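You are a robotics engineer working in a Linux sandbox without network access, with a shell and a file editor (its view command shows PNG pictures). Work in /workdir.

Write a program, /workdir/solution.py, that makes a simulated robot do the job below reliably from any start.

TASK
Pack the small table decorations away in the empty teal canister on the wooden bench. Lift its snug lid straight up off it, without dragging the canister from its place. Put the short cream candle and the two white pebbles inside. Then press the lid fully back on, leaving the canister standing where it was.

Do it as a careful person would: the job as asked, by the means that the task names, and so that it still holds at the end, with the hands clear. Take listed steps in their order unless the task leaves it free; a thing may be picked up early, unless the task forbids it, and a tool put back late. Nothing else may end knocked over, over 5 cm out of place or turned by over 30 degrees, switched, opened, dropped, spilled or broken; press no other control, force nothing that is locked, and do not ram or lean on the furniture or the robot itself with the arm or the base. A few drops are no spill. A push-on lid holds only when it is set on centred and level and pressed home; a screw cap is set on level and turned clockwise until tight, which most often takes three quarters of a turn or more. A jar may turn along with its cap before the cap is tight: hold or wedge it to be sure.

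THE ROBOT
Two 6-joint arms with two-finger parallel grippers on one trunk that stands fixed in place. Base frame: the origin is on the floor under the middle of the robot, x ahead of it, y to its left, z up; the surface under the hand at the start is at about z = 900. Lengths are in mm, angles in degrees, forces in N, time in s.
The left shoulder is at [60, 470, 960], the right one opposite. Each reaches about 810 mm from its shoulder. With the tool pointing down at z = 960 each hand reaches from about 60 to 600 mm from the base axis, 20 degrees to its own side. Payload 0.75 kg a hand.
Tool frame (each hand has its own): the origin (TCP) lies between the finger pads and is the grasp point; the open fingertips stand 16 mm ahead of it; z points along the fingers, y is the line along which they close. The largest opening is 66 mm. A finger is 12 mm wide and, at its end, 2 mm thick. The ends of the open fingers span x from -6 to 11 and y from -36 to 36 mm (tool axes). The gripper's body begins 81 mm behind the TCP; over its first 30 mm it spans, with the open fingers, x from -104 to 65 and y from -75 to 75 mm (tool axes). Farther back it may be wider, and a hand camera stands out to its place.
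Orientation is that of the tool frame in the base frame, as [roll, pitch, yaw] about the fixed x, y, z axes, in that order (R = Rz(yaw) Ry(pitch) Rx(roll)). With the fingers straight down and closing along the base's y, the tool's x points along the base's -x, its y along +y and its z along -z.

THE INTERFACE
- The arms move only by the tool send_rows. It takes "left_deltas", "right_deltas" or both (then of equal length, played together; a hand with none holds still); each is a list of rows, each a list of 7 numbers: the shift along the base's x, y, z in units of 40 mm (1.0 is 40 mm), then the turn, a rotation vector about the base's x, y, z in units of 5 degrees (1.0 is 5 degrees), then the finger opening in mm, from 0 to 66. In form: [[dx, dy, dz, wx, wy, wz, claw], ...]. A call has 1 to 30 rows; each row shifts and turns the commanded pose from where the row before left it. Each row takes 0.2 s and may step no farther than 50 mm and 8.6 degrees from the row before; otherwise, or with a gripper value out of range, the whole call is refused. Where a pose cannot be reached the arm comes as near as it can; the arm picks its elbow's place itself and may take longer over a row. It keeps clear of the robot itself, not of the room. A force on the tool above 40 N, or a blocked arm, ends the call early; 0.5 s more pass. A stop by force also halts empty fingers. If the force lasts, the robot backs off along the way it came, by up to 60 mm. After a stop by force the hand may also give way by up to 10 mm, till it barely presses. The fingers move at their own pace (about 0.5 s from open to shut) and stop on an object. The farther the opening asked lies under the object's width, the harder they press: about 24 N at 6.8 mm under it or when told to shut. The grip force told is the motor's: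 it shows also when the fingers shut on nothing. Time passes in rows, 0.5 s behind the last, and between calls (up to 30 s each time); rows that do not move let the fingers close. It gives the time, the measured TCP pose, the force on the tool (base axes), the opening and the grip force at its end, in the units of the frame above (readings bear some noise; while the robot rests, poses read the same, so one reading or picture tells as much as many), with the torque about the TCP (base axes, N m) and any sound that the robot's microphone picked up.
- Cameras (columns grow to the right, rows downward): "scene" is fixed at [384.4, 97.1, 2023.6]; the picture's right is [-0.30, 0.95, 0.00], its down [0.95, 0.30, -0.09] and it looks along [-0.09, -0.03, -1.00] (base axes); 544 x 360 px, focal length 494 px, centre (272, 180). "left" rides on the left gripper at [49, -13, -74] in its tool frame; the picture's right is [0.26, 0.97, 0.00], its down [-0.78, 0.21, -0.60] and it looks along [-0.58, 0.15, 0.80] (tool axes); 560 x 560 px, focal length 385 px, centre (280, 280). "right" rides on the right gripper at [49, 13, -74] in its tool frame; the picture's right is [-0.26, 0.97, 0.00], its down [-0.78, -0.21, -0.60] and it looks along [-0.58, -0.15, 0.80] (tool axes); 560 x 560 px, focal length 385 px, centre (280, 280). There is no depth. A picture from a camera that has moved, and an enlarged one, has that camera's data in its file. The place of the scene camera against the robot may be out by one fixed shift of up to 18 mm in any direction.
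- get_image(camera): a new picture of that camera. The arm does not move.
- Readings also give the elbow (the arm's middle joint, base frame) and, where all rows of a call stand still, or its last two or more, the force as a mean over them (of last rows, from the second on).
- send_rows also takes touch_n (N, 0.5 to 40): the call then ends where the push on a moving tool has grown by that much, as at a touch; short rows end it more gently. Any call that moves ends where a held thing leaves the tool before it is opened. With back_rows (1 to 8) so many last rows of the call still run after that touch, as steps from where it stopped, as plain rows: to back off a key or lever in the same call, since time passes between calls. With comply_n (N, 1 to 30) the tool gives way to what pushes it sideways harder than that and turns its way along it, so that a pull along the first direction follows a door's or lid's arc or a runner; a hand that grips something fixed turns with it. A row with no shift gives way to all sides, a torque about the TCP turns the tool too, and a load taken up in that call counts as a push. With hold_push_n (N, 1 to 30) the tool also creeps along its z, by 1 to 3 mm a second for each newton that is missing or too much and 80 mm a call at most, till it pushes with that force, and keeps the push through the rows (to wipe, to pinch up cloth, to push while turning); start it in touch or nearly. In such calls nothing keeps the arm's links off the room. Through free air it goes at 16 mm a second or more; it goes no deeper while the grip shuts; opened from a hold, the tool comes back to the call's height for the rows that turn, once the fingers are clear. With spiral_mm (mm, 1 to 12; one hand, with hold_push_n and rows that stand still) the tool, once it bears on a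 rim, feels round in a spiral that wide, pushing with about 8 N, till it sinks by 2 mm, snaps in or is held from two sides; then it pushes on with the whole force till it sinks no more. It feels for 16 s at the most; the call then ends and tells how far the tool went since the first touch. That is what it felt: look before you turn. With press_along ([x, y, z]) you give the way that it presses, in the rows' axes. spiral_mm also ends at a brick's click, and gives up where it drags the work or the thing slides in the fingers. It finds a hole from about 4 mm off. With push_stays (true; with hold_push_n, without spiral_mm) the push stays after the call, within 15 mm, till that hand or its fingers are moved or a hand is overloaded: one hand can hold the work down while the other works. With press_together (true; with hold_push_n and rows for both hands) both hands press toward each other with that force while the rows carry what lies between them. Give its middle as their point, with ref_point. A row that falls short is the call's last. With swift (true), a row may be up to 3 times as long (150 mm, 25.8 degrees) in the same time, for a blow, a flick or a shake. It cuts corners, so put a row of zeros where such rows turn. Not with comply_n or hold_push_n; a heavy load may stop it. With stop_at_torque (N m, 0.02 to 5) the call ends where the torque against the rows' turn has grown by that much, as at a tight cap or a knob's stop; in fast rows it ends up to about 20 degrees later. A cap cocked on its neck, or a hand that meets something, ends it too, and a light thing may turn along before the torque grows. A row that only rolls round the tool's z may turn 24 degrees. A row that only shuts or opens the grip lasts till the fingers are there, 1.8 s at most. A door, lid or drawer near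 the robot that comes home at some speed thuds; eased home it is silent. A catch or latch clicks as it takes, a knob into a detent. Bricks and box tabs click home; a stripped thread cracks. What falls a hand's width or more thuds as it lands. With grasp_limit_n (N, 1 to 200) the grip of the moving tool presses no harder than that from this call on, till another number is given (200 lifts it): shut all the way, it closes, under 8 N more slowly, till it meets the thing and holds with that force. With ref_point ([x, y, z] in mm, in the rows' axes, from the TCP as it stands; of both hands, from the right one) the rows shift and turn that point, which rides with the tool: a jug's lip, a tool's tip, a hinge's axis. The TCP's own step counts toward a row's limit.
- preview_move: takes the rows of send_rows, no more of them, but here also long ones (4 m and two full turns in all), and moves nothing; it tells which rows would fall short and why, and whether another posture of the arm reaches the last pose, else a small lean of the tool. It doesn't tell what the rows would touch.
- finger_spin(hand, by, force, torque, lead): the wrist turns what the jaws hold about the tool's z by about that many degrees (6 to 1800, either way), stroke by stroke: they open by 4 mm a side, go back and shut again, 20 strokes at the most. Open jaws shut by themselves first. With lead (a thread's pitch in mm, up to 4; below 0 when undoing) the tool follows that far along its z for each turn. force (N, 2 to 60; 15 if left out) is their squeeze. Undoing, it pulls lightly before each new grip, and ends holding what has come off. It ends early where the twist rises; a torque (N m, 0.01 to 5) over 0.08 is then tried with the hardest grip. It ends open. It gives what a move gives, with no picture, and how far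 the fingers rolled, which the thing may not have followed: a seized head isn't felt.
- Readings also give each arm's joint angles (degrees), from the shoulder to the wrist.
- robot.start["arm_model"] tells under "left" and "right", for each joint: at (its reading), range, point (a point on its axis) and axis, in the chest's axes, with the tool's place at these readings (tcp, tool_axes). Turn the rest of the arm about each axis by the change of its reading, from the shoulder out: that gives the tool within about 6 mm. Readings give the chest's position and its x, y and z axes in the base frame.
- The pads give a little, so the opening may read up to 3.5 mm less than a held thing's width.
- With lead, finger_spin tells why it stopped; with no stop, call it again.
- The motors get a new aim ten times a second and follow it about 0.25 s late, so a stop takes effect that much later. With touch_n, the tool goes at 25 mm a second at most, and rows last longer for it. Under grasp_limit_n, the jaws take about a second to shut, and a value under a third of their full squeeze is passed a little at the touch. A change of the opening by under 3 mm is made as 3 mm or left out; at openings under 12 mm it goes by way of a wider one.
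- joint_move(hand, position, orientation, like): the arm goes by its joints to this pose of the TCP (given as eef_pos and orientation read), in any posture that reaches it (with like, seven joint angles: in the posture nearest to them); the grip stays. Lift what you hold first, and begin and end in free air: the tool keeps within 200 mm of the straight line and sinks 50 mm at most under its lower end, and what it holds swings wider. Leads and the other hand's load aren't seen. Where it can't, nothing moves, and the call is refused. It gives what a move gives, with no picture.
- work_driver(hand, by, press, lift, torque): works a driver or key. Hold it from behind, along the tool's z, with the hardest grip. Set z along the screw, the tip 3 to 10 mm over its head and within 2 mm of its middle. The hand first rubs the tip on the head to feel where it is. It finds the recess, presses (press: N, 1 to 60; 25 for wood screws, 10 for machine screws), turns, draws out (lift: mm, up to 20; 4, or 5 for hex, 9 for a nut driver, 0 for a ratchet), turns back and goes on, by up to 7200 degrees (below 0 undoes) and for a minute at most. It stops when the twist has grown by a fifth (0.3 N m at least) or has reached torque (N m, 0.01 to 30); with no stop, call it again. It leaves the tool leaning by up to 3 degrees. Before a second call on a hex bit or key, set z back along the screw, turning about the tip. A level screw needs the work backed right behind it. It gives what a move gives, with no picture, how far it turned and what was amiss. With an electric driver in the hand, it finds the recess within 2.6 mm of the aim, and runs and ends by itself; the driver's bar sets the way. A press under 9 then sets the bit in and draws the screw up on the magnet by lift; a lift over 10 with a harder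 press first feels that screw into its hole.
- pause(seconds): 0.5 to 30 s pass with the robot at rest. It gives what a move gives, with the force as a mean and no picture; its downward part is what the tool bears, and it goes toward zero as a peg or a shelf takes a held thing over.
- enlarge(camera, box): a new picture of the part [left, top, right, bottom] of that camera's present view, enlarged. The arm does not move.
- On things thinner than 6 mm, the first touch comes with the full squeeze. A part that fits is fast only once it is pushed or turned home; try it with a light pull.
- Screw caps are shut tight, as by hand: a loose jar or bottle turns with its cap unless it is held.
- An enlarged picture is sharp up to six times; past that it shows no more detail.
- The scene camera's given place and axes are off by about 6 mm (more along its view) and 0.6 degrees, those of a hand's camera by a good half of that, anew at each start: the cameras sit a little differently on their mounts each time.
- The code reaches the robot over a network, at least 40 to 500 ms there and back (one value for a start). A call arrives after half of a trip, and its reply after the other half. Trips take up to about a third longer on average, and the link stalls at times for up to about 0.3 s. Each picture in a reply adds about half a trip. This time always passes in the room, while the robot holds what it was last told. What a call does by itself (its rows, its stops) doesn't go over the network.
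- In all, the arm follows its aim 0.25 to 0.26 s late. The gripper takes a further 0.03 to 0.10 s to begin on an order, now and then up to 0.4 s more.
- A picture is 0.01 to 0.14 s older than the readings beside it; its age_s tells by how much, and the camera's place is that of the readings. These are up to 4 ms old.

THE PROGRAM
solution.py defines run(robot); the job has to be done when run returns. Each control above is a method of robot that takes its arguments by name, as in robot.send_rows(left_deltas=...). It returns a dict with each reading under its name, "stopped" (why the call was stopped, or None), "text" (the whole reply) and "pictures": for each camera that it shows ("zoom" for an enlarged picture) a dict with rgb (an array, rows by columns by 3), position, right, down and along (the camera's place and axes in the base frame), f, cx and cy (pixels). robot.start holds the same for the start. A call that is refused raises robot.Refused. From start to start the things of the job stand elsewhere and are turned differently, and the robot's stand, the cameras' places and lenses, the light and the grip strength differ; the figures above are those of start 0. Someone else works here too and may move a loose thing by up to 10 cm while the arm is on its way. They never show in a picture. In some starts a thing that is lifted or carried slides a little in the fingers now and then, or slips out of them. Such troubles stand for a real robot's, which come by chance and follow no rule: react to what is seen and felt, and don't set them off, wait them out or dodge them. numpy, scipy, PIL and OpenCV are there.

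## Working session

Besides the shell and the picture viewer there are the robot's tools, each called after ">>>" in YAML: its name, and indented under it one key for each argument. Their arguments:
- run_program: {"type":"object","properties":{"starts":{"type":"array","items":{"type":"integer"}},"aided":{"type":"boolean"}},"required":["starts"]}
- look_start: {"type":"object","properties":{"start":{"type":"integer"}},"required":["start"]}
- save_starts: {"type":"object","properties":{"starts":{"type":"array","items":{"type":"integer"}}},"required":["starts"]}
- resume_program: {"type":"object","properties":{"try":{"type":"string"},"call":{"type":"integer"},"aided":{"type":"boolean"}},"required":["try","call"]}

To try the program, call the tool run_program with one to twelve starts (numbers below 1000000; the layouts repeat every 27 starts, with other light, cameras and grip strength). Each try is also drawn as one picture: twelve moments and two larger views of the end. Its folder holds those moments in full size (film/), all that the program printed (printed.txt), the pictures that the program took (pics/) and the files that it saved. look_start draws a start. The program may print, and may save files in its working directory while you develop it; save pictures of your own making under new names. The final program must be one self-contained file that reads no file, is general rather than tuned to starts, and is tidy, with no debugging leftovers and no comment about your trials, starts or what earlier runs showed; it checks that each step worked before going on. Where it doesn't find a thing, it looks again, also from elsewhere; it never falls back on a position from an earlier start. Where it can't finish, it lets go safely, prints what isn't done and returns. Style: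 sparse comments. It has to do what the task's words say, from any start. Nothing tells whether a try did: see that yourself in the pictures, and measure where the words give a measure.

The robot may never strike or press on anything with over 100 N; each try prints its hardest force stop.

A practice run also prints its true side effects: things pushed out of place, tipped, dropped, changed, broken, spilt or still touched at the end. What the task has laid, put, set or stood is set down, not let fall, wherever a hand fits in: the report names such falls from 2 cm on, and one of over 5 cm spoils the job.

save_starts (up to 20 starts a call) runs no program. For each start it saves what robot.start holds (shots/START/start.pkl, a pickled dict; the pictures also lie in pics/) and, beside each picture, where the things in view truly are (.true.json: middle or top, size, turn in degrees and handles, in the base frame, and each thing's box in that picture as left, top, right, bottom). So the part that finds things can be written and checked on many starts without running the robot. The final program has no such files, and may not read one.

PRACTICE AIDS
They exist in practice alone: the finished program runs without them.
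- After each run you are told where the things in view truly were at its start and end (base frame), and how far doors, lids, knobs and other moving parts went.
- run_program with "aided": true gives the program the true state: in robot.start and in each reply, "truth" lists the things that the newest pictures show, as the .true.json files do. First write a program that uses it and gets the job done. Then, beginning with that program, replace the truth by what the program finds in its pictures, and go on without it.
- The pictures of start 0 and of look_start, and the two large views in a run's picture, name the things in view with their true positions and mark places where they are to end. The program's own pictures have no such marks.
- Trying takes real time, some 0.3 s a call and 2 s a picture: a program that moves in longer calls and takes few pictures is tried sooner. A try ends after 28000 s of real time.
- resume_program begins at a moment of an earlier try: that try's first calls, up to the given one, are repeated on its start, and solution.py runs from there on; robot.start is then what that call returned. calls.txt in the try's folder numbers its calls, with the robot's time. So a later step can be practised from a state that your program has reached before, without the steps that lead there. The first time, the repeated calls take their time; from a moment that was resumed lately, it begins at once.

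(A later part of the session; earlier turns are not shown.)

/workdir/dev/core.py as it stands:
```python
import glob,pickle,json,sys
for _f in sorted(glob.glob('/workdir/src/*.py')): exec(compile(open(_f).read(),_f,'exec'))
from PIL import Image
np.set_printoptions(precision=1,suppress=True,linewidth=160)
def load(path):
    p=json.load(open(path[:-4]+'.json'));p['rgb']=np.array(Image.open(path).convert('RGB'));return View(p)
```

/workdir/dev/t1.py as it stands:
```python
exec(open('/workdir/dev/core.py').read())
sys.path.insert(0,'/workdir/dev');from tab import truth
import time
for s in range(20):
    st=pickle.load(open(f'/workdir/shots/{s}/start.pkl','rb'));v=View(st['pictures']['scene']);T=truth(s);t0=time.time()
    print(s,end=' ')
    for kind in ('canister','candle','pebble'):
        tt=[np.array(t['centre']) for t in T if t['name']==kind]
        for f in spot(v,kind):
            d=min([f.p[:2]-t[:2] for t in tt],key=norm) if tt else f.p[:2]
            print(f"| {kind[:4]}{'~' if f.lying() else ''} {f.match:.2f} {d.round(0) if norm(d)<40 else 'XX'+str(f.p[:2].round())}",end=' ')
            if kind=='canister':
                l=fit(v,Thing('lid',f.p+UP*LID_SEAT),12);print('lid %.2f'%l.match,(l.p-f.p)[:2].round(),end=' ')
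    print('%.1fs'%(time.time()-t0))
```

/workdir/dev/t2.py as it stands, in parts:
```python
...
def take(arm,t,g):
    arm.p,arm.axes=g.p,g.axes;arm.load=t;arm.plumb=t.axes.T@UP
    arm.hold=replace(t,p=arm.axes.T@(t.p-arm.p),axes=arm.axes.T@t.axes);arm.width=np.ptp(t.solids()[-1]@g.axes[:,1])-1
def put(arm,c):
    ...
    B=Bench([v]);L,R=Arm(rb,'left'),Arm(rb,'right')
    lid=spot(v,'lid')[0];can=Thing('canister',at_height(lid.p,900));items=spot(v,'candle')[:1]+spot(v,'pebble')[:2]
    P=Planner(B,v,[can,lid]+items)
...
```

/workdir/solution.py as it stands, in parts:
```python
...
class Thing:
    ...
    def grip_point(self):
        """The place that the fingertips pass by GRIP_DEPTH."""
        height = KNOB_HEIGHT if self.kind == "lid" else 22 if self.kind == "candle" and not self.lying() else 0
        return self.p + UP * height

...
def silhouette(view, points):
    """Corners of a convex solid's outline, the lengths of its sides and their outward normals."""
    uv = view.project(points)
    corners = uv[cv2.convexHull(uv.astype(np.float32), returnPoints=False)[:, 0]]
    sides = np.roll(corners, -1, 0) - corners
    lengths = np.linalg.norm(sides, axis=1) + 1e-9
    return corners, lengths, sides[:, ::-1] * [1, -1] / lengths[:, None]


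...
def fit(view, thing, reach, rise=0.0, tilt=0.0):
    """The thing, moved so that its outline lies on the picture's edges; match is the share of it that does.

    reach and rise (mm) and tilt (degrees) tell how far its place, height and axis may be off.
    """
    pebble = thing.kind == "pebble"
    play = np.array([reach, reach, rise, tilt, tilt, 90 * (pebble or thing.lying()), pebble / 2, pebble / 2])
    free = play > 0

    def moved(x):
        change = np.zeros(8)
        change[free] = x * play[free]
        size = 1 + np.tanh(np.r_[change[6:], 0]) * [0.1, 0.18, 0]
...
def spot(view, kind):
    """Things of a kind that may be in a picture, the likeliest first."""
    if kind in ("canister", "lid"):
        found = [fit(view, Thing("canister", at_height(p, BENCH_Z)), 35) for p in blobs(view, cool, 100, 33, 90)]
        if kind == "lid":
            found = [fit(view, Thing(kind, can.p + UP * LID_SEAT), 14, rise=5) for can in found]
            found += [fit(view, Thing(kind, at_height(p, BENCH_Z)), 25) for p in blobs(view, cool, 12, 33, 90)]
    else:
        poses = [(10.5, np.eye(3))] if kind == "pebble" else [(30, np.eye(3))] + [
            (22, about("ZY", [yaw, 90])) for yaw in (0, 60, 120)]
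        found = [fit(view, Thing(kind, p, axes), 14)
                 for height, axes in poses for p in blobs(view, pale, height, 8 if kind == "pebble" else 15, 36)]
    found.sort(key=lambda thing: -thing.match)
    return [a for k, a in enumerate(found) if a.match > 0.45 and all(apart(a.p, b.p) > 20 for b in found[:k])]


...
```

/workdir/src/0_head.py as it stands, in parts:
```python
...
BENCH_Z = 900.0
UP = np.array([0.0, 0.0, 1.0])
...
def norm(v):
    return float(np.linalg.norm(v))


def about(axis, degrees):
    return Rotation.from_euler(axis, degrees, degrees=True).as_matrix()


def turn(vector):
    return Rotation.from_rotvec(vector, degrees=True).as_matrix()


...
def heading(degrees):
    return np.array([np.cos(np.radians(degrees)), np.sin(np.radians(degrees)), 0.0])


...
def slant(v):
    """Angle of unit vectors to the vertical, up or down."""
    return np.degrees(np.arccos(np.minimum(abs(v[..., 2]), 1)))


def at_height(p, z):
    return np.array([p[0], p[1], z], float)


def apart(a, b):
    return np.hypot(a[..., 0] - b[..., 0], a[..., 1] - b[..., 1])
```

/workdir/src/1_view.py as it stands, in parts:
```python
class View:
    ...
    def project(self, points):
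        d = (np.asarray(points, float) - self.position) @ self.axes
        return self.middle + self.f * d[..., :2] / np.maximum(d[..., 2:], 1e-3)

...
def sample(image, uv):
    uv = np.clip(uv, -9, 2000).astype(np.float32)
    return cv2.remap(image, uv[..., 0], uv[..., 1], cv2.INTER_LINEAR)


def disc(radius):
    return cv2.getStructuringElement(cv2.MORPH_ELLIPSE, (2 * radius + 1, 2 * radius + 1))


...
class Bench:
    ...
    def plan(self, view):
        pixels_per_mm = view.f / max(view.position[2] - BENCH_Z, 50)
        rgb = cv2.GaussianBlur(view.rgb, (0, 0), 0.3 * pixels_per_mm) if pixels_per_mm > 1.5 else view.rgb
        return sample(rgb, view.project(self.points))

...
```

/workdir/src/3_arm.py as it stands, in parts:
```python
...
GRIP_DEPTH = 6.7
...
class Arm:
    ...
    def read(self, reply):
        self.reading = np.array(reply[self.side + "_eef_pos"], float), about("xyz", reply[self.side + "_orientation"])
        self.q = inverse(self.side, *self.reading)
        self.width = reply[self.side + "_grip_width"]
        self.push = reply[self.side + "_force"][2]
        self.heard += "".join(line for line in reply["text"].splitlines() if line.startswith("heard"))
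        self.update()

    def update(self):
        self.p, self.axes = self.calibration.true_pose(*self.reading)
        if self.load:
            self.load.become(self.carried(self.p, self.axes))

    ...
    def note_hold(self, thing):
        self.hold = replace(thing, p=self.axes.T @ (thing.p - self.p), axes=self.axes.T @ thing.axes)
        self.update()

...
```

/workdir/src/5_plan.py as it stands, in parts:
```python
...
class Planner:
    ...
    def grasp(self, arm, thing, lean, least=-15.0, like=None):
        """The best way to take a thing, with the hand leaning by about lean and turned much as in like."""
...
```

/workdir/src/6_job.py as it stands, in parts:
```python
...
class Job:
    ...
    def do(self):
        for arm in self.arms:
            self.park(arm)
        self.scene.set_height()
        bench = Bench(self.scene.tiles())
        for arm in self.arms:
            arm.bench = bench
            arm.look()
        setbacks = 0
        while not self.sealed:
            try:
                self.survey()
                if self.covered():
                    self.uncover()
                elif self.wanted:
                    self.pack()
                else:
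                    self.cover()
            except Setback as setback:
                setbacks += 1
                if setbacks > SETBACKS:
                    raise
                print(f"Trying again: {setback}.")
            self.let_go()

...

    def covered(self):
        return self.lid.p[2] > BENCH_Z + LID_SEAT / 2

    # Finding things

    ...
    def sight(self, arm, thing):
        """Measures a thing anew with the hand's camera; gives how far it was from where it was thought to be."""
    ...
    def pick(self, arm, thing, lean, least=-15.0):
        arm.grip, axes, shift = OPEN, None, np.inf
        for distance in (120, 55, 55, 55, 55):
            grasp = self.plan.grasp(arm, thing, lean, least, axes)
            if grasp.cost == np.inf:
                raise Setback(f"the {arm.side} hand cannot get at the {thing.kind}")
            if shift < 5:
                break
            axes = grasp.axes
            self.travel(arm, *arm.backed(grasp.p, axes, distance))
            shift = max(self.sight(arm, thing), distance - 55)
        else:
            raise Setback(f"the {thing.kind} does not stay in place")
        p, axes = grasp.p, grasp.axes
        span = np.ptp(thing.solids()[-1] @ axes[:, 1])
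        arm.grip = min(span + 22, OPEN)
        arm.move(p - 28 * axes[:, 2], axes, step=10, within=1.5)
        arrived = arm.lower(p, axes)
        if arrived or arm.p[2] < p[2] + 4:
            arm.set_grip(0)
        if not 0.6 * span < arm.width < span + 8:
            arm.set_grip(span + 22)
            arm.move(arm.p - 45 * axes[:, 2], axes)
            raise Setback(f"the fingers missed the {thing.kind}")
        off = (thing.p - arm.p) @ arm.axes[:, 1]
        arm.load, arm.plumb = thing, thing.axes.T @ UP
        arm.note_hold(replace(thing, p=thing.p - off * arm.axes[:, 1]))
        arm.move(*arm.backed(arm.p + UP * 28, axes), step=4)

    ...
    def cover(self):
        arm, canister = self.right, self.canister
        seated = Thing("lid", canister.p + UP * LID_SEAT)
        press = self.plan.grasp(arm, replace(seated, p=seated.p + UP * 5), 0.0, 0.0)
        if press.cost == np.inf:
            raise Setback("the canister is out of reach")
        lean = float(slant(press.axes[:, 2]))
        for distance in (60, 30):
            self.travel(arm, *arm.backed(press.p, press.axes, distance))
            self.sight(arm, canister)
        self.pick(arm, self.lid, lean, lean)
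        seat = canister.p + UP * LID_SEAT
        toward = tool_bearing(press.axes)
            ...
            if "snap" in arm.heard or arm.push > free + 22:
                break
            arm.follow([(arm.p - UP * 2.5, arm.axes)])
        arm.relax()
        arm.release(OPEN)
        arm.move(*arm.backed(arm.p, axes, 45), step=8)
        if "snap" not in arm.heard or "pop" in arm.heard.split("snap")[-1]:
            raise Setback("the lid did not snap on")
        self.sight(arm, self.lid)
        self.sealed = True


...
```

```bash
cd /workdir; cat > src/2_shapes.py <<'E'


def revolved(profile, sides):
    return np.array([r * heading(a) + h * UP for r, h in profile for a in np.arange(sides) * 360 / sides])


def cool(rgb):
    return rgb @ [-1.0, 0.5, 0.5]


def warm(rgb):
    return -cool(rgb)


def pale(rgb):
    return rgb @ [-1.3, 1.0, 1.0] - 3 * np.maximum(rgb @ [-1.0, 1.0, 0.0], 0)


CAN_HEIGHT, LID_SEAT, KNOB_HEIGHT = 135.0, 121.0, 39.0
CAN = revolved([(53, 0), (53, CAN_HEIGHT)], 48)

# Each kind as convex solids, with the tone that is higher on the solid than round it.
SHAPES = {
    "canister": [(CAN, cool)],
    "lid": [(revolved([(56, 0), (56, 15.5), (54, 18.5), (35, 23), (7, 26)], 48), cool),
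            (revolved([(6, 33), (11, 37.5), (11, 40.5), (7.5, 44)], 24), warm)],
    "candle": [(revolved([(22, -30), (22, 29), (20.5, 30)], 32), pale)],
    "pebble": [(revolved([heading(a)[:2] for a in range(-80, 81, 20)], 20) * [19, 13.5, 10.5], pale)],
}


@dataclass(eq=False)
class Thing:
    """A thing's pose. p is the middle of a decoration, the canister's foot or the lid's lower edge."""

    kind: str
    p: np.ndarray
    axes: np.ndarray = field(default_factory=lambda: np.eye(3))
    size: np.ndarray = field(default_factory=lambda: np.ones(3))
    on_canister: bool = False
    match: float = 0.0

    def shapes(self):
        return [(CAN - UP * LID_SEAT, cool)] * self.on_canister + SHAPES[self.kind]

    def solids(self):
        return [self.p + (points * self.size) @ self.axes.T for points, _ in self.shapes()]

    def points(self):
        return np.vstack(self.solids())

    def lying(self):
        return slant(self.axes[:, 2]) > 55

    def grip_point(self):
        """The place that the fingertips pass by GRIP_DEPTH."""
        height = KNOB_HEIGHT if self.kind == "lid" else 22 if self.kind == "candle" and not self.lying() else 0
        return self.p + UP * height

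    def become(self, other):
        vars(self).update(vars(other))


def silhouette(view, points):
    """Corners of a convex solid's outline, the lengths of its sides and their outward normals."""
    uv = view.project(points)
    corners = uv[cv2.convexHull(uv.astype(np.float32), returnPoints=False)[:, 0]]
    sides = np.roll(corners, -1, 0) - corners
    lengths = np.linalg.norm(sides, axis=1) + 1e-9
    return corners, lengths, sides[:, ::-1] * [1, -1] / lengths[:, None]


def beyond(view, points, uv):
    corners, _, outward = silhouette(view, points)
    return (uv @ outward.T - (corners * outward).sum(1)).max(1)


def outlines(view, thing):
    """For each solid: pixels along its outline, save where another of its tone hides it, their normals, its tone."""
    solids, tones = thing.solids(), [tone for _, tone in thing.shapes()]
    for solid, tone in zip(solids, tones):
        corners, lengths, outward = silhouette(view, solid)
        way = np.linspace(0, lengths.sum(), 30 if tone is warm else 100, endpoint=False)
        side = np.searchsorted(np.cumsum(lengths), way)
        uv = corners[side] + (way - (np.cumsum(lengths) - lengths)[side])[:, None] * outward[side, ::-1] * [-1, 1]
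        shown = np.all([beyond(view, other, uv) > -0.01 for other, its in zip(solids, tones) if its is tone], axis=0)
        yield uv, outward[side], tone, shown


def edges_near(view, uv, outward, tone, shown, reach):
    """The strongest fall in tone within reach (pixels) of each visible point of an outline, and its height."""
    blur = max(1.0, reach / 8)
    offsets = np.arange(-reach - 3 * blur, reach + 3 * blur, 0.5)
    lines = uv[:, None] + offsets[:, None] * outward[:, None]
    clear = cv2.erode(sample(view.clear, lines), np.ones((1, int(12 * blur) | 1)))
    fall = -gaussian_filter1d(tone(sample(view.rgb, lines)), 2 * blur, order=1) * 5 * blur * clear
    best = (fall * np.maximum(1 - 0.5 * (offsets / reach) ** 2, 0)).argmax(1)
    near = abs(np.arange(len(offsets)) - best[:, None]) <= 3 * blur
    height = (fall * near).max(1)
    peak = (np.maximum(fall - 0.6 * height[:, None], 0) + 1e-9) * near
    shown = shown & (clear[:, len(offsets) // 2] > 0)
    return (uv + (peak @ offsets / peak.sum(1))[:, None] * outward)[shown], height[shown]


def fit(view, thing, reach, rise=0.0, tilt=0.0):
    """The thing, moved so that its outline lies on the picture's edges; match is the share of it that does.

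    reach and rise (mm) and tilt (degrees) tell how far its place, height and axis may be off.
    """
    pebble = thing.kind == "pebble"
    play = np.array([reach, reach, rise, tilt, tilt, 90 * (pebble or thing.lying()), 0.04 * pebble, 0.07 * pebble])
    free = play > 0

    def moved(x):
        change = np.zeros(8)
        change[free] = 2.5 * np.tanh(x / 2.5) * play[free]
        return replace(thing, p=thing.p + change[:3], axes=turn(change[3:6]) @ thing.axes, size=1 + np.r_[change[6:], 0])

    def misses(x):
        return np.concatenate([beyond(view, solid, uv) for solid, (uv, _) in zip(moved(x).solids(), edges)])

    def residuals(x):
        miss = misses(x) * 6 / span
        return np.r_[np.sign(miss) * np.sqrt(np.log1p(miss ** 2)) * np.minimum(falls / usual, 1), 0.7 * x]

    scale = view.f / norm(thing.solids()[-1].mean(0) - view.position)
    slack = max(0.9, 1.1 * scale)
    x = np.zeros(free.sum())
    for span in np.geomspace(max(reach * scale, 3 * slack), 2.5 * slack, 4):
        edges = [edges_near(view, *outline, span) for outline in outlines(view, moved(x))]
        falls = np.concatenate([fall for _, fall in edges])
        if np.sum(falls > 15) < 15:
            return replace(thing, match=0.0)
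        usual = max(np.percentile(falls, 70), 15)
        x = least_squares(residuals, x, max_nfev=15).x
    on_edge = (abs(misses(x)) < slack) & (falls > max(15, 0.2 * usual))
    return replace(moved(x), match=on_edge.sum() / max(len(falls), 50))


def blobs(view, tone, height, smallest, largest):
    """Places over the bench where something of that tone and of a radius between these stands out."""
    x, y = np.mgrid[220:700:3, -600:600:3]
    points = np.stack([x, y, np.full(x.shape, BENCH_Z + height)], -1)
    uv = view.project(points)
    level = np.where(sample(view.clear, uv), tone(sample(view.rgb, uv)), -80).astype(np.float32)
    level = cv2.morphologyEx(level, cv2.MORPH_CLOSE, disc(smallest // 6))
    small, large = (cv2.morphologyEx(level, cv2.MORPH_OPEN, disc(r // 3)) for r in (smallest, largest))
    blob = cv2.GaussianBlur(small - large, (0, 0), smallest / 3)
    peaks = (blob == cv2.dilate(blob, disc(2 * smallest // 3))) & (blob > 15)
    return points[peaks][np.argsort(-blob[peaks])[:6]]


def spot(view, kind):
    """Things of a kind that may be in a picture, the likeliest first."""
    if kind == "canister":
        guesses = [Thing(kind, at_height(p, BENCH_Z)) for p in blobs(view, cool, 100, 33, 90)]
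    elif kind == "lid":
        guesses = [Thing(kind, at_height(p, BENCH_Z + base), on_canister=base > 0)
                   for base, height in ((LID_SEAT, 100), (0, 12)) for p in blobs(view, cool, height, 33, 90)]
    elif kind == "candle":
        poses = [(30, np.eye(3))] + [(22, about("ZY", [yaw, 90])) for yaw in (0, 60, 120)]
        guesses = [Thing(kind, p, axes) for height, axes in poses for p in blobs(view, pale, height, 15, 36)]
    else:
        guesses = [Thing(kind, p) for p in blobs(view, pale, 10.5, 8, 36)]
    found = [fit(view, guess, 30, rise=6) if kind in ("canister", "lid") else fit(view, guess, 14) for guess in guesses]
    found.sort(key=lambda thing: -thing.match)
    return [a for k, a in enumerate(found) if a.match > 0.45 and all(apart(a.p, b.p) > 20 for b in found[:k])]
E
python3 - <<'E'
s=open('/workdir/src/6_job.py').read()
s=s.replace('''    def covered(self):
        return self.lid.p[2] > BENCH_Z + LID_SEAT / 2

''','').replace('self.covered()','self.lid.on_canister')
s=s.replace("arm.note_hold(replace(thing, p=thing.p - off * arm.axes[:, 1]))","arm.note_hold(replace(thing, p=thing.p - off * arm.axes[:, 1], on_canister=False))")
s=s.replace("        self.sight(arm, self.lid)\n        self.sealed","        self.lid.on_canister = True\n        self.sight(arm, self.lid)\n        self.sealed")
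s=s.replace('''        seated = Thing("lid", canister.p + UP * LID_SEAT)
        press = self.plan.grasp(arm, replace(seated, p=seated.p + UP * 5), 0.0, 0.0)
''','''        press = self.plan.grasp(arm, Thing("lid", canister.p + UP * (LID_SEAT + 5)), 0.0, 0.0)
''')
open('/workdir/src/6_job.py','w').write(s)
s=open('/workdir/dev/t2.py').read()
s=s.replace("axes=arm.axes.T@t.axes)","axes=arm.axes.T@t.axes,on_canister=False)")
open('/workdir/dev/t2.py','w').write(s)
s=open('/workdir/dev/t1.py').read()
s=s.replace("('canister','candle','pebble')","('lid','candle','pebble')").replace("t['name']==kind","t['name']==kind.replace('lid','canister')").replace("""            if kind=='canister':
                l=fit(v,Thing('lid',f.p+UP*LID_SEAT),12);print('lid %.2f'%l.match,(l.p-f.p)[:2].round(),end=' ')
""","""            if kind=='lid':print('z%.0f'%f.p[2],end=' ')
""")
open('/workdir/dev/t1.py','w').write(s)
E
python3 dev/t1.py | cut -c1-220; python3 dev/t2.py
```

```text
0 | lid 0.96 [-1.  7.] z1007 | cand 0.89 [1. 9.] | cand~ 0.46 XX[485. 607.] | pebb 1.00 [-2.  9.] | pebb 1.00 [-0.  8.] | pebb 0.53 XX[472. 365.] 2.0s
1 | lid 1.00 [-14.  -3.] z1010 | cand 1.00 [-14.  -1.] | cand~ 0.63 XX[305. 159.] | cand~ 0.59 XX[ 309. -620.] | pebb 1.00 [-15.  -2.] | pebb 1.00 [-16.  -1.] | pebb 0.53 XX[568. 177.] | pebb 0.47 XX[224. 612.] 1.7s
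2 | lid 1.00 [15.  0.] z1012 | cand 1.00 [13. 11.] | cand~ 0.47 XX[206. 591.] | cand~ 0.46 XX[349. 555.] | pebb 1.00 [12.  8.] | pebb 1.00 [ 8. 10.] | pebb 0.56 XX[ 573. -553.] | pebb 0.52 XX[488. 248.] | pebb 0.48 XX[23
3 | lid 1.00 [-4.  1.] z1009 | cand 0.99 [-16.  -2.] | cand~ 0.46 XX[ 210. -612.] | pebb 1.00 [-15.  -2.] | pebb 1.00 [-12.  -1.] | pebb 0.63 XX[ 645. -450.] | pebb 0.55 XX[ 557. -447.] | pebb 0.51 XX[393. 334.] 2.0s
4 | lid 0.85 [ -9. -10.] z1010 | cand 0.78 [-1. -9.] | cand~ 0.50 XX[632. 600.] | cand~ 0.49 XX[ 598. -324.] | pebb 1.00 [ -3. -10.] | pebb 1.00 [-3. -8.] | pebb 0.67 XX[ 604. -554.] | pebb 0.52 XX[487. 240.] 1.9s
5 | lid 0.99 [ 5. -7.] z1009 | cand 1.00 [ 1. -4.] | cand~ 0.66 XX[340. 536.] | cand~ 0.45 XX[635. 276.] | pebb 1.00 [ 0. -3.] | pebb 1.00 [-1. -5.] | pebb 0.52 XX[435.  29.] 1.9s
6 | lid 1.00 [ 7. -9.] z1011 | cand 0.97 [ 6. -8.] | cand~ 0.58 XX[586. 607.] | cand~ 0.47 XX[486. 594.] | pebb 1.00 [ 4. -8.] | pebb 1.00 [ 4. -8.] | pebb 0.51 XX[601. 598.] | pebb 0.51 XX[460.  91.] 2.1s
7 | lid 1.00 [7. 5.] z1008 | cand 1.00 [3. 7.] | pebb 1.00 [2. 6.] | pebb 1.00 [2. 7.] | pebb 0.52 XX[ 693. -474.] | pebb 0.51 XX[503. 414.] 2.5s
8 | lid 0.97 [-11.  19.] z1010 | cand 0.77 [-6. 21.] | cand~ 0.47 XX[ 635. -127.] | pebb 1.00 [-6. 23.] | pebb 1.00 [-7. 19.] | pebb 0.53 XX[424. 192.] | pebb 0.52 XX[649. -47.] 1.6s
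9 | lid 0.97 XX[ 486. -153.] z1007 | cand 0.89 [ -4. -12.] | cand~ 0.46 XX[699. -68.] | pebb 1.00 [ -4. -12.] | pebb 1.00 [ -4. -13.] | pebb 0.53 XX[592. 230.] | pebb 0.49 XX[335. 111.] 1.6s
10 | lid 1.00 [-16. -12.] z1019 | cand 0.94 [-12.  -8.] | cand~ 0.52 XX[ 672. -349.] | pebb 1.00 [-14.  -6.] | pebb 1.00 [-15.  -8.] | pebb 0.52 XX[484. 286.] 1.7s
11 | lid 1.00 [ 15. -14.] z1009 | cand 1.00 [ 13. -12.] | cand~ 0.57 XX[ 648. -221.] | pebb 1.00 [  9. -12.] | pebb 1.00 [  9. -13.] | pebb 0.52 XX[454. 324.] | pebb 0.51 XX[279. 467.] 2.0s
12 | lid 0.99 [-19.  -2.] z1008 | lid 0.61 [ 19. -12.] z912 | cand 1.00 [-25.  -3.] | cand~ 0.48 XX[ 565. -307.] | cand 0.47 XX[461. 496.] | cand~ 0.46 XX[377. 565.] | pebb 1.00 [-27.  -4.] | pebb 1.00 [-25.  -4.] | pebb
13 | lid 0.99 [13. -5.] z1009 | cand 1.00 [ 8. -3.] | cand~ 0.47 XX[217. 208.] | pebb 1.00 [ 7. -3.] | pebb 1.00 [ 7. -4.] | pebb 0.55 XX[ 691. -546.] | pebb 0.51 XX[532. 184.] 2.1s
14 | lid 1.00 [4. 7.] z1015 | cand 1.00 [ 3. 14.] | pebb 1.00 [ 1. 12.] | pebb 1.00 [ 1. 13.] | pebb 0.52 XX[476. 167.] 1.6s
15 | lid 0.99 [  8. -11.] z1016 | cand 1.00 [ 5. -7.] | cand 0.47 XX[470. 540.] | pebb 1.00 [ 4. -9.] | pebb 1.00 [ 4. -6.] | pebb 0.57 XX[ 567. -572.] | pebb 0.54 XX[449.  94.] | pebb 0.54 XX[ 655. -593.] 1.8s
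16 | lid 0.95 [ 9. -2.] z1007 | cand 0.98 [6. 1.] | pebb 1.00 [7. 1.] | pebb 1.00 [5. 1.] | pebb 0.74 XX[243. 295.] | pebb 0.53 XX[455. 135.] | pebb 0.51 XX[ 704. -255.] 1.8s
17 | lid 0.99 [-4.  3.] z1008 | cand 0.97 [-5.  6.] | pebb 1.00 [-8.  4.] | pebb 1.00 [-6.  5.] | pebb 0.52 XX[376. 303.] 2.2s
18 | lid 0.96 [17.  8.] z1008 | cand 0.91 [18. 16.] | cand~ 0.57 XX[206. 602.] | cand~ 0.50 XX[ 650. -530.] | pebb 1.00 [16. 12.] | pebb 1.00 [16. 14.] | pebb 0.62 XX[ 631. -527.] | pebb 0.53 XX[487. 284.] 1.4s
19 | lid 0.99 [11. -5.] z1013 | cand 0.99 [8. 0.] | pebb 1.00 [ 7. -1.] | pebb 1.00 [6. 1.] | pebb 0.50 XX[444. -23.] 1.9s
0 can [417.3 -40.3] m0.96 lid c14.7 sw0 l20 -> [   0. -190.] c0.2 sw0 l20
   candle [467.2 346.7] direct inf | L c0.0 sw0 l25 -> [317.3 -80. ] c0.5 sw40 l25 | R c0.1 sw10 l25 w43 | in c10.8 sw-59 l28 [10.  -1.7 93.7]
   pebble [308.4  83.2] direct 0.7 | R c0.7 sw30 l15 w28 | in c20.6 sw59 l28 [ -4.7  12.8 106.8] d21
   pebble [390.5 206.5] direct inf | L c1.1 sw70 l25 -> [ 257.3 -140. ] c0.4 sw-20 l25 | R c0.2 sw30 l10 w24 | in c20.2 sw59 l24 [ -4.6  12.5 102.3] d20
   5.9s
1 can [445.7 -51.9] m1.00 lid c13.4 sw-10 l25 -> [   0. -190.] c0.0 sw0 l25
   candle [553.4 164. ] direct inf | L c0.1 sw0 l25 -> [345.7  60. ] c0.1 sw0 l25 | R c0.1 sw-10 l25 w43 | in c10.8 sw59 l28 [-3.   9.7 93.7]
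   pebble [531.1  84.1] direct inf | L c3.0 sw30 l25 -> [345.7  40. ] c0.6 sw20 l25 | R c0.5 sw-40 l10 w25 | in c20.6 sw-59 l28 [ 13.3  -3.  106.8] d21
   pebble [472.2 112.9] direct inf | L c0.4 sw40 l25 -> [325.7  60. ] c0.8 sw-40 l25 | R c0.1 sw20 l10 w28 | in c20.6 sw-59 l28 [ 13.3  -3.  106.8] d21
   10.8s
2 can [ 416.6 -159.6] m1.00 lid c2.9 sw10 l0 -> [   0. -190.] c0.0 sw0 l0
   candle [462.5 241.2] direct inf | L c0.0 sw-10 l25 -> [ 236.6 -140. ] c0.0 sw0 l25 | R c0.0 sw0 l25 w43 | in c10.8 sw59 l28 [-1.9  9.9 93.7]
   pebble [504.4  76. ] direct 15.4 | L c0.1 sw20 l25 -> [216.6   0. ] c0.1 sw-20 l25 | R c0.0 sw10 l10 w25 | in c19.9 sw-89 l28 [  9.  -10.3 106.8] d23
   pebble [290.5 178.6] direct 7.8 | L c0.0 sw-10 l25 -> [ 216.6 -140. ] c0.2 sw-20 l25 | R c0.1 sw20 l10 w29 | in c19.9 sw-89 l28 [  9.  -10.3 106.8] d23
   30.9s
3 can [411.5  -7.8] m1.00 lid c14.6 sw0 l25 -> [   0. -190.] c0.0 sw0 l25
   candle [372.1 307.3] direct inf | L c0.0 sw0 l25 -> [251.5 100. ] c0.0 sw0 l25 | R c0.0 sw0 l25 w43 | in c10.9 sw-45 l28 [10.   1.4 93.7]
   pebble [395.8 236.4] direct inf | L c0.0 sw0 l25 -> [ 211.5 -140. ] c0.1 sw-20 l25 | R c0.0 sw10 l10 w25 | in c22.3 sw59 l36 [ -5.4  12.9 113.9] d19
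   pebble [408.1 114. ] direct inf | L c0.0 sw0 l25 -> [211.5 -40. ] c0.2 sw-20 l25 | R c0.1 sw20 l10 w29 | in c22.7 sw44 l28 [ -1.8  13.6 106.8] d17
   20.5s
4 can [350.3 -57.5] m0.85 lid c7.2 sw0 l10 -> [   0. -190.] c0.0 sw0 l10
   candle [492.5 236.2] direct inf | L c0.0 sw0 l25 -> [370.3 120. ] c0.7 sw0 l25 | R c0.7 sw-10 l35 w43 | in c11.1 sw59 l36 [-4.   8.7 98.3]
   pebble [495.1 118.9] direct inf | L c0.1 sw-20 l25 -> [330.3 120. ] c5.4 sw-60 l25 | R c2.3 sw0 l25 w24 | in c19.7 sw-89 l24 [ 10.9  -7.7 102.3] d22
   pebble [416.2 258.9] direct inf | L c0.2 sw30 l25 -> [330.3 120. ] c5.2 sw-60 l25 | R c2.3 sw0 l25 w28 | in c20.1 sw-89 l28 [ 11.2  -7.9 106.8] d23
   12.1s
5 can [ 426.9 -134.8] m0.99 lid c7.5 sw10 l5 -> [   0. -190.] c0.0 sw0 l5
   candle [417.1  23.7] direct 0.1 | R c0.1 sw0 l25 w43 | in c10.8 sw-59 l28 [ 9.7 -3.1 93.7]
   pebble [487.4  67.5] direct 10.3 | L c0.2 sw-30 l25 -> [ 266.9 -140. ] c0.2 sw-20 l25 | R c0.1 sw20 l10 w25 | in c19.8 sw89 l32 [ -9.8  10.7 109.5] d24
   pebble [320.9  93.3] direct 2.7 | R c2.7 sw-30 l20 w33 | in c21.3 sw89 l32 [ -8.4   9.2 112.9] d22
   8.3s
6 can [369.2 -22.9] m1.00 lid c9.6 sw0 l20 -> [  20. -150.] c1.1 sw0 l20
   candle [439.3  80.6] direct inf | L c0.1 sw-10 l25 -> [269.2 -20. ] c0.7 sw20 l25 | R c0.2 sw-20 l30 w43 | in c10.9 sw59 l32 [-4.3  9.1 96. ]
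   pebble [274.9 113.3] direct 1.0 | R c1.0 sw-10 l20 w28 | in c20.1 sw-74 l28 [ 12.9  -4.6 106.8] d22
   pebble [354.3  92.5] direct inf | L c1.0 sw-70 l25 -> [269.2  80. ] c0.6 sw-20 l25 | R c0.3 sw20 l10 w24 | in c19.8 sw-74 l24 [ 12.5  -4.5 102.3] d22
   8.5s
7 can [402.8 -55.5] m1.00 lid c11.9 sw0 l15 -> [   0. -190.] c0.0 sw0 l15
   candle [475.7 385.4] direct inf | L c0.1 sw0 l25 -> [222.8 -60. ] c0.0 sw0 l25 | R c0.0 sw0 l25 w43 | in c10.8 sw59 l28 [-3.5  9.5 93.7]
   pebble [454.8 161. ] direct inf | L c1.0 sw-60 l25 -> [202.8   0. ] c0.0 sw0 l25 | R c0.0 sw10 l10 w29 | in c20.1 sw-74 l28 [ 12.4  -5.7 106.8] d22
   pebble [513.7 319.7] direct inf | L c0.7 sw60 l25 -> [ 202.8 -100. ] c0.2 sw-20 l25 | R c0.1 sw20 l10 w25 | in c20.1 sw-74 l28 [ 12.4  -5.7 106.8] d22
   21.9s
8 can [388.3 -40.1] m0.97 lid c10.9 sw0 l20 -> [   0. -190.] c0.5 sw0 l20
   candle [429.2 172.7] direct inf | L c0.0 sw0 l25 -> [288.3 160. ] c1.2 sw0 l25 | R c0.6 sw0 l35 w43 | in c11.1 sw60 l36 [-3.7  8.9 98.3]
   pebble [414.4 324.2] direct inf | L c0.5 sw-40 l25 -> [268.3 140. ] c4.3 sw-20 l25 | R c2.3 sw10 l25 w28 | in c20.3 sw-74 l28 [ 12.7  -5.2 106.8] d22
   pebble [494.5 107.4] direct inf | L c0.7 sw60 l25 -> [268.3 140. ] c4.7 sw-40 l25 | R c2.3 sw20 l25 w25 | in c20.3 sw-74 l28 [ 12.7  -5.2 106.8] d22
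   7.6s
9 can [ 486.2 -153. ] m0.97 lid c13.1 sw0 l15 -> [-100.  -90.] c4.1 sw0 l15
   candle [581.9 203.7] direct inf | L c0.0 sw10 l25 -> [306.2  80. ] c0.0 sw0 l25 | R c0.0 sw0 l25 w43 | in c10.8 sw-59 l28 [ 9.3 -4.  93.7]
   pebble [533.7  49.1] direct 15.3 | L c0.4 sw-20 l25 -> [326.2  60. ] c0.1 sw-20 l25 | R c0.0 sw10 l10 w28 | in c20.1 sw74 l28 [ -5.   12.7 106.8] d22
   pebble [453.   68.5] direct 7.9 | L c0.1 sw20 l25 -> [286.2  80. ] c0.4 sw-40 l25 | R c0.0 sw10 l10 w25 | in c20.0 sw74 l32 [ -5.4  13.5 109.5] d23
   10.7s
10 can [322.  -80.4] m1.00 lid c0.0 sw10 l0 -> [  20. -150.] c1.4 sw0 l0
   candle [467.  263.9] direct inf | L c0.0 sw10 l25 -> [302. 100.] c0.0 sw0 l25 | R c0.0 sw0 l25 w43 | in c10.8 sw-59 l28 [10.1 -0.7 93.7]
   pebble [371.1 325.9] direct inf | L c1.2 sw-60 l25 -> [302.  60.] c0.5 sw-40 l25 | R c0.1 sw-10 l10 w28 | in c19.9 sw89 l28 [-11.4   7.6 106.8] d23
   pebble [396.4 235.6] direct inf | L c0.5 sw50 l25 -> [282.  80.] c0.8 sw-40 l25 | R c0.0 sw10 l10 w24 | in c19.5 sw89 l24 [-11.    7.4 102.3] d23
   15.4s
11 can [ 431.6 -138.9] m1.00 lid c6.7 sw10 l5 -> [   0. -190.] c0.0 sw0 l5
   candle [425.7 299. ] direct inf | L c0.1 sw10 l25 -> [371.6 100. ] c0.1 sw0 l25 | R c0.1 sw0 l30 w43 | in c10.9 sw-59 l32 [ 9.5 -3.1 96. ]
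   pebble [329.4  41. ] direct 1.3 | R c1.3 sw60 l10 w31 | in c21.3 sw89 l32 [ -8.3   9.3 112.9] d22
   pebble [412.2  30.8] direct 1.2 | R c1.2 sw-30 l20 w25 | in c19.9 sw89 l28 [ -9.1  10.2 106.8] d23
   5.4s
12 can [ 279.9 -144.4] m0.99 lid c8.1 sw10 l0 -> [   0. -190.] c0.0 sw0 l0
   candle [353.1 119.7] direct 0.1 | R c0.1 sw0 l30 w43 | in c10.9 sw59 l32 [-4.4  9.  96. ]
   pebble [443.2  65.1] direct 7.3 | L c1.0 sw-70 l25 -> [79.9 40. ] c0.0 sw-0 l25 | R c0.0 sw0 l10 w25 | in c19.9 sw-88 l28 [ 11.3  -7.7 106.8] d23
   pebble [330.9 187.7] direct 13.8 | L c0.5 sw50 l25 -> [99.9  0. ] c0.0 sw0 l25 | R c0.0 sw10 l10 w28 | in c19.9 sw-88 l28 [ 11.3  -7.7 106.8] d23
   7.7s
13 can [442.7 -86. ] m0.99 lid c12.6 sw-10 l20 -> [   0. -190.] c0.0 sw0 l20
   candle [506.9 170. ] direct inf | L c0.1 sw0 l25 -> [282.7 -40. ] c0.0 sw0 l25 | R c0.0 sw0 l25 w43 | in c10.8 sw59 l28 [-2.6  9.8 93.7]
   pebble [437.2 118.6] direct 11.0 | L c0.0 sw10 l25 -> [262.7 -80. ] c0.3 sw-20 l25 | R c0.2 sw30 l10 w29 | in c20.1 sw-74 l28 [ 11.9  -6.8 106.8] d22
   pebble [541.2  84.2] direct inf | L c0.6 sw50 l25 -> [ 242.7 -120. ] c0.3 sw-20 l25 | R c0.2 sw30 l10 w24 | in c19.7 sw-74 l24 [ 11.5  -6.6 102.3] d22
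   20.8s
14 can [ 328.7 -106.8] m1.00 lid c0.7 sw0 l0 -> [   0. -190.] c0.0 sw0 l0
   candle [453.2 166.2] direct inf | L c0.0 sw10 l25 -> [ 148.7 -140. ] c0.0 sw0 l25 | R c0.0 sw0 l25 w43 | in c10.8 sw-59 l28 [10.1 -1.1 93.7]
   pebble [318.5 105.8] direct 2.8 | R c2.8 sw-10 l20 w33 | in c21.3 sw89 l32 [-10.    7.4 112.9] d22
   pebble [382.3 121. ] direct 7.3 | L c0.9 sw-60 l25 -> [ 128.7 -160. ] c0.0 sw0 l25 | R c0.0 sw10 l10 w25 | in c19.8 sw89 l32 [-11.7   8.7 109.5] d24
   11.9s
15 can [ 345.6 -127.1] m0.99 lid c0.3 sw0 l0 -> [   0. -190.] c0.0 sw0 l0
   candle [422.3  91.6] direct 0.7 | R c0.7 sw0 l35 w43 | in c11.4 sw59 l32 [-2.8  7.6 96.1]
   pebble [354.6  62.4] direct 0.3 | R c0.3 sw-20 l15 w24 | in c20.6 sw-89 l24 [ 10.2  -8.5 102.3] d21
   pebble [438.5 207.5] direct inf | L c0.4 sw40 l25 -> [ 165.6 -120. ] c0.1 sw-20 l25 | R c0.0 sw10 l10 w28 | in c20.9 sw-89 l28 [ 10.5  -8.8 106.8] d21
   12.7s
16 can [344.3 -57. ] m0.95 lid c10.6 sw0 l10 -> [   0. -190.] c0.0 sw0 l10
   candle [438.5 147. ] direct inf | L c0.0 sw-10 l25 -> [ 144.3 -160. ] c0.0 sw0 l25 | R c0.0 sw0 l25 w43 | in c10.8 sw-59 l28 [10.1 -0.8 93.7]
   pebble [364.8  83.7] direct 13.1 | L c0.3 sw40 l25 -> [ 144.3 -160. ] c0.1 sw-20 l25 | R c0.0 sw0 l10 w28 | in c19.9 sw89 l28 [-11.3   7.8 106.8] d23
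   pebble [493.3  21.2] direct 11.0 | L c2.6 sw-40 l30 -> [ 184.3 -140. ] c0.0 sw-0 l30 | R c0.0 sw0 l10 w24 | in c19.5 sw89 l24 [-11.    7.5 102.3] d23
   7.2s
17 can [315.7 -28.4] m0.99 lid c10.2 sw10 l10 -> [   0. -190.] c0.0 sw0 l10
   candle [356.8 291.5] direct inf | L c0.1 sw-10 l25 -> [235.7 120. ] c0.0 sw0 l25 | R c0.0 sw0 l25 w43 | in c10.8 sw-59 l28 [10.1 -0.  93.7]
   pebble [483.7 -17.9] direct 1.0 | R c1.0 sw10 l20 w24 | in c19.5 sw89 l24 [-11.5   6.7 102.3] d23
   pebble [320.5 220.5] direct inf | L c0.1 sw-20 l25 -> [ 115.7 -100. ] c0.0 sw0 l25 | R c0.0 sw0 l10 w28 | in c19.9 sw89 l28 [-11.8   6.9 106.8] d23
   7.9s
18 can [ 410.8 -160.5] m0.96 lid c7.1 sw10 l0 -> [   0. -190.] c0.0 sw0 l0
   candle [482.6 265.8] direct inf | L c0.0 sw10 l25 -> [470.8   0. ] c0.1 sw0 l25 | R c0.1 sw-10 l25 w43 | in c10.8 sw59 l28 [-2.   9.9 93.7]
   pebble [408.2  24.3] direct 3.3 | R c3.3 sw-50 l20 w29 | in c19.9 sw-89 l28 [  9.1 -10.3 106.8] d23
   pebble [420.2 156.7] direct inf | L c0.7 sw-40 l25 -> [390.8   0. ] c0.2 sw-20 l25 | R c0.1 sw20 l10 w27 | in c19.9 sw-89 l28 [  9.1 -10.3 106.8] d23
   7.4s
19 can [ 402.1 -178.4] m0.99 lid c2.5 sw0 l0 -> [  80. -150.] c2.4 sw0 l0
   candle [427.2  -7.8] direct 0.1 | R c0.1 sw0 l25 w43 | in c10.8 sw59 l28 [-1.8 10.  93.7]
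   pebble [348.8 -53.9] direct 0.8 | R c0.8 sw10 l5 w30 | in c20.1 sw-89 l24 [  8.1  -9.5 104.1] d22
   pebble [409.1  57.6] direct 3.2 | R c3.2 sw-30 l25 w26 | in c19.9 sw-89 l28 [  8.9 -10.4 106.8] d23
   2.8s
```

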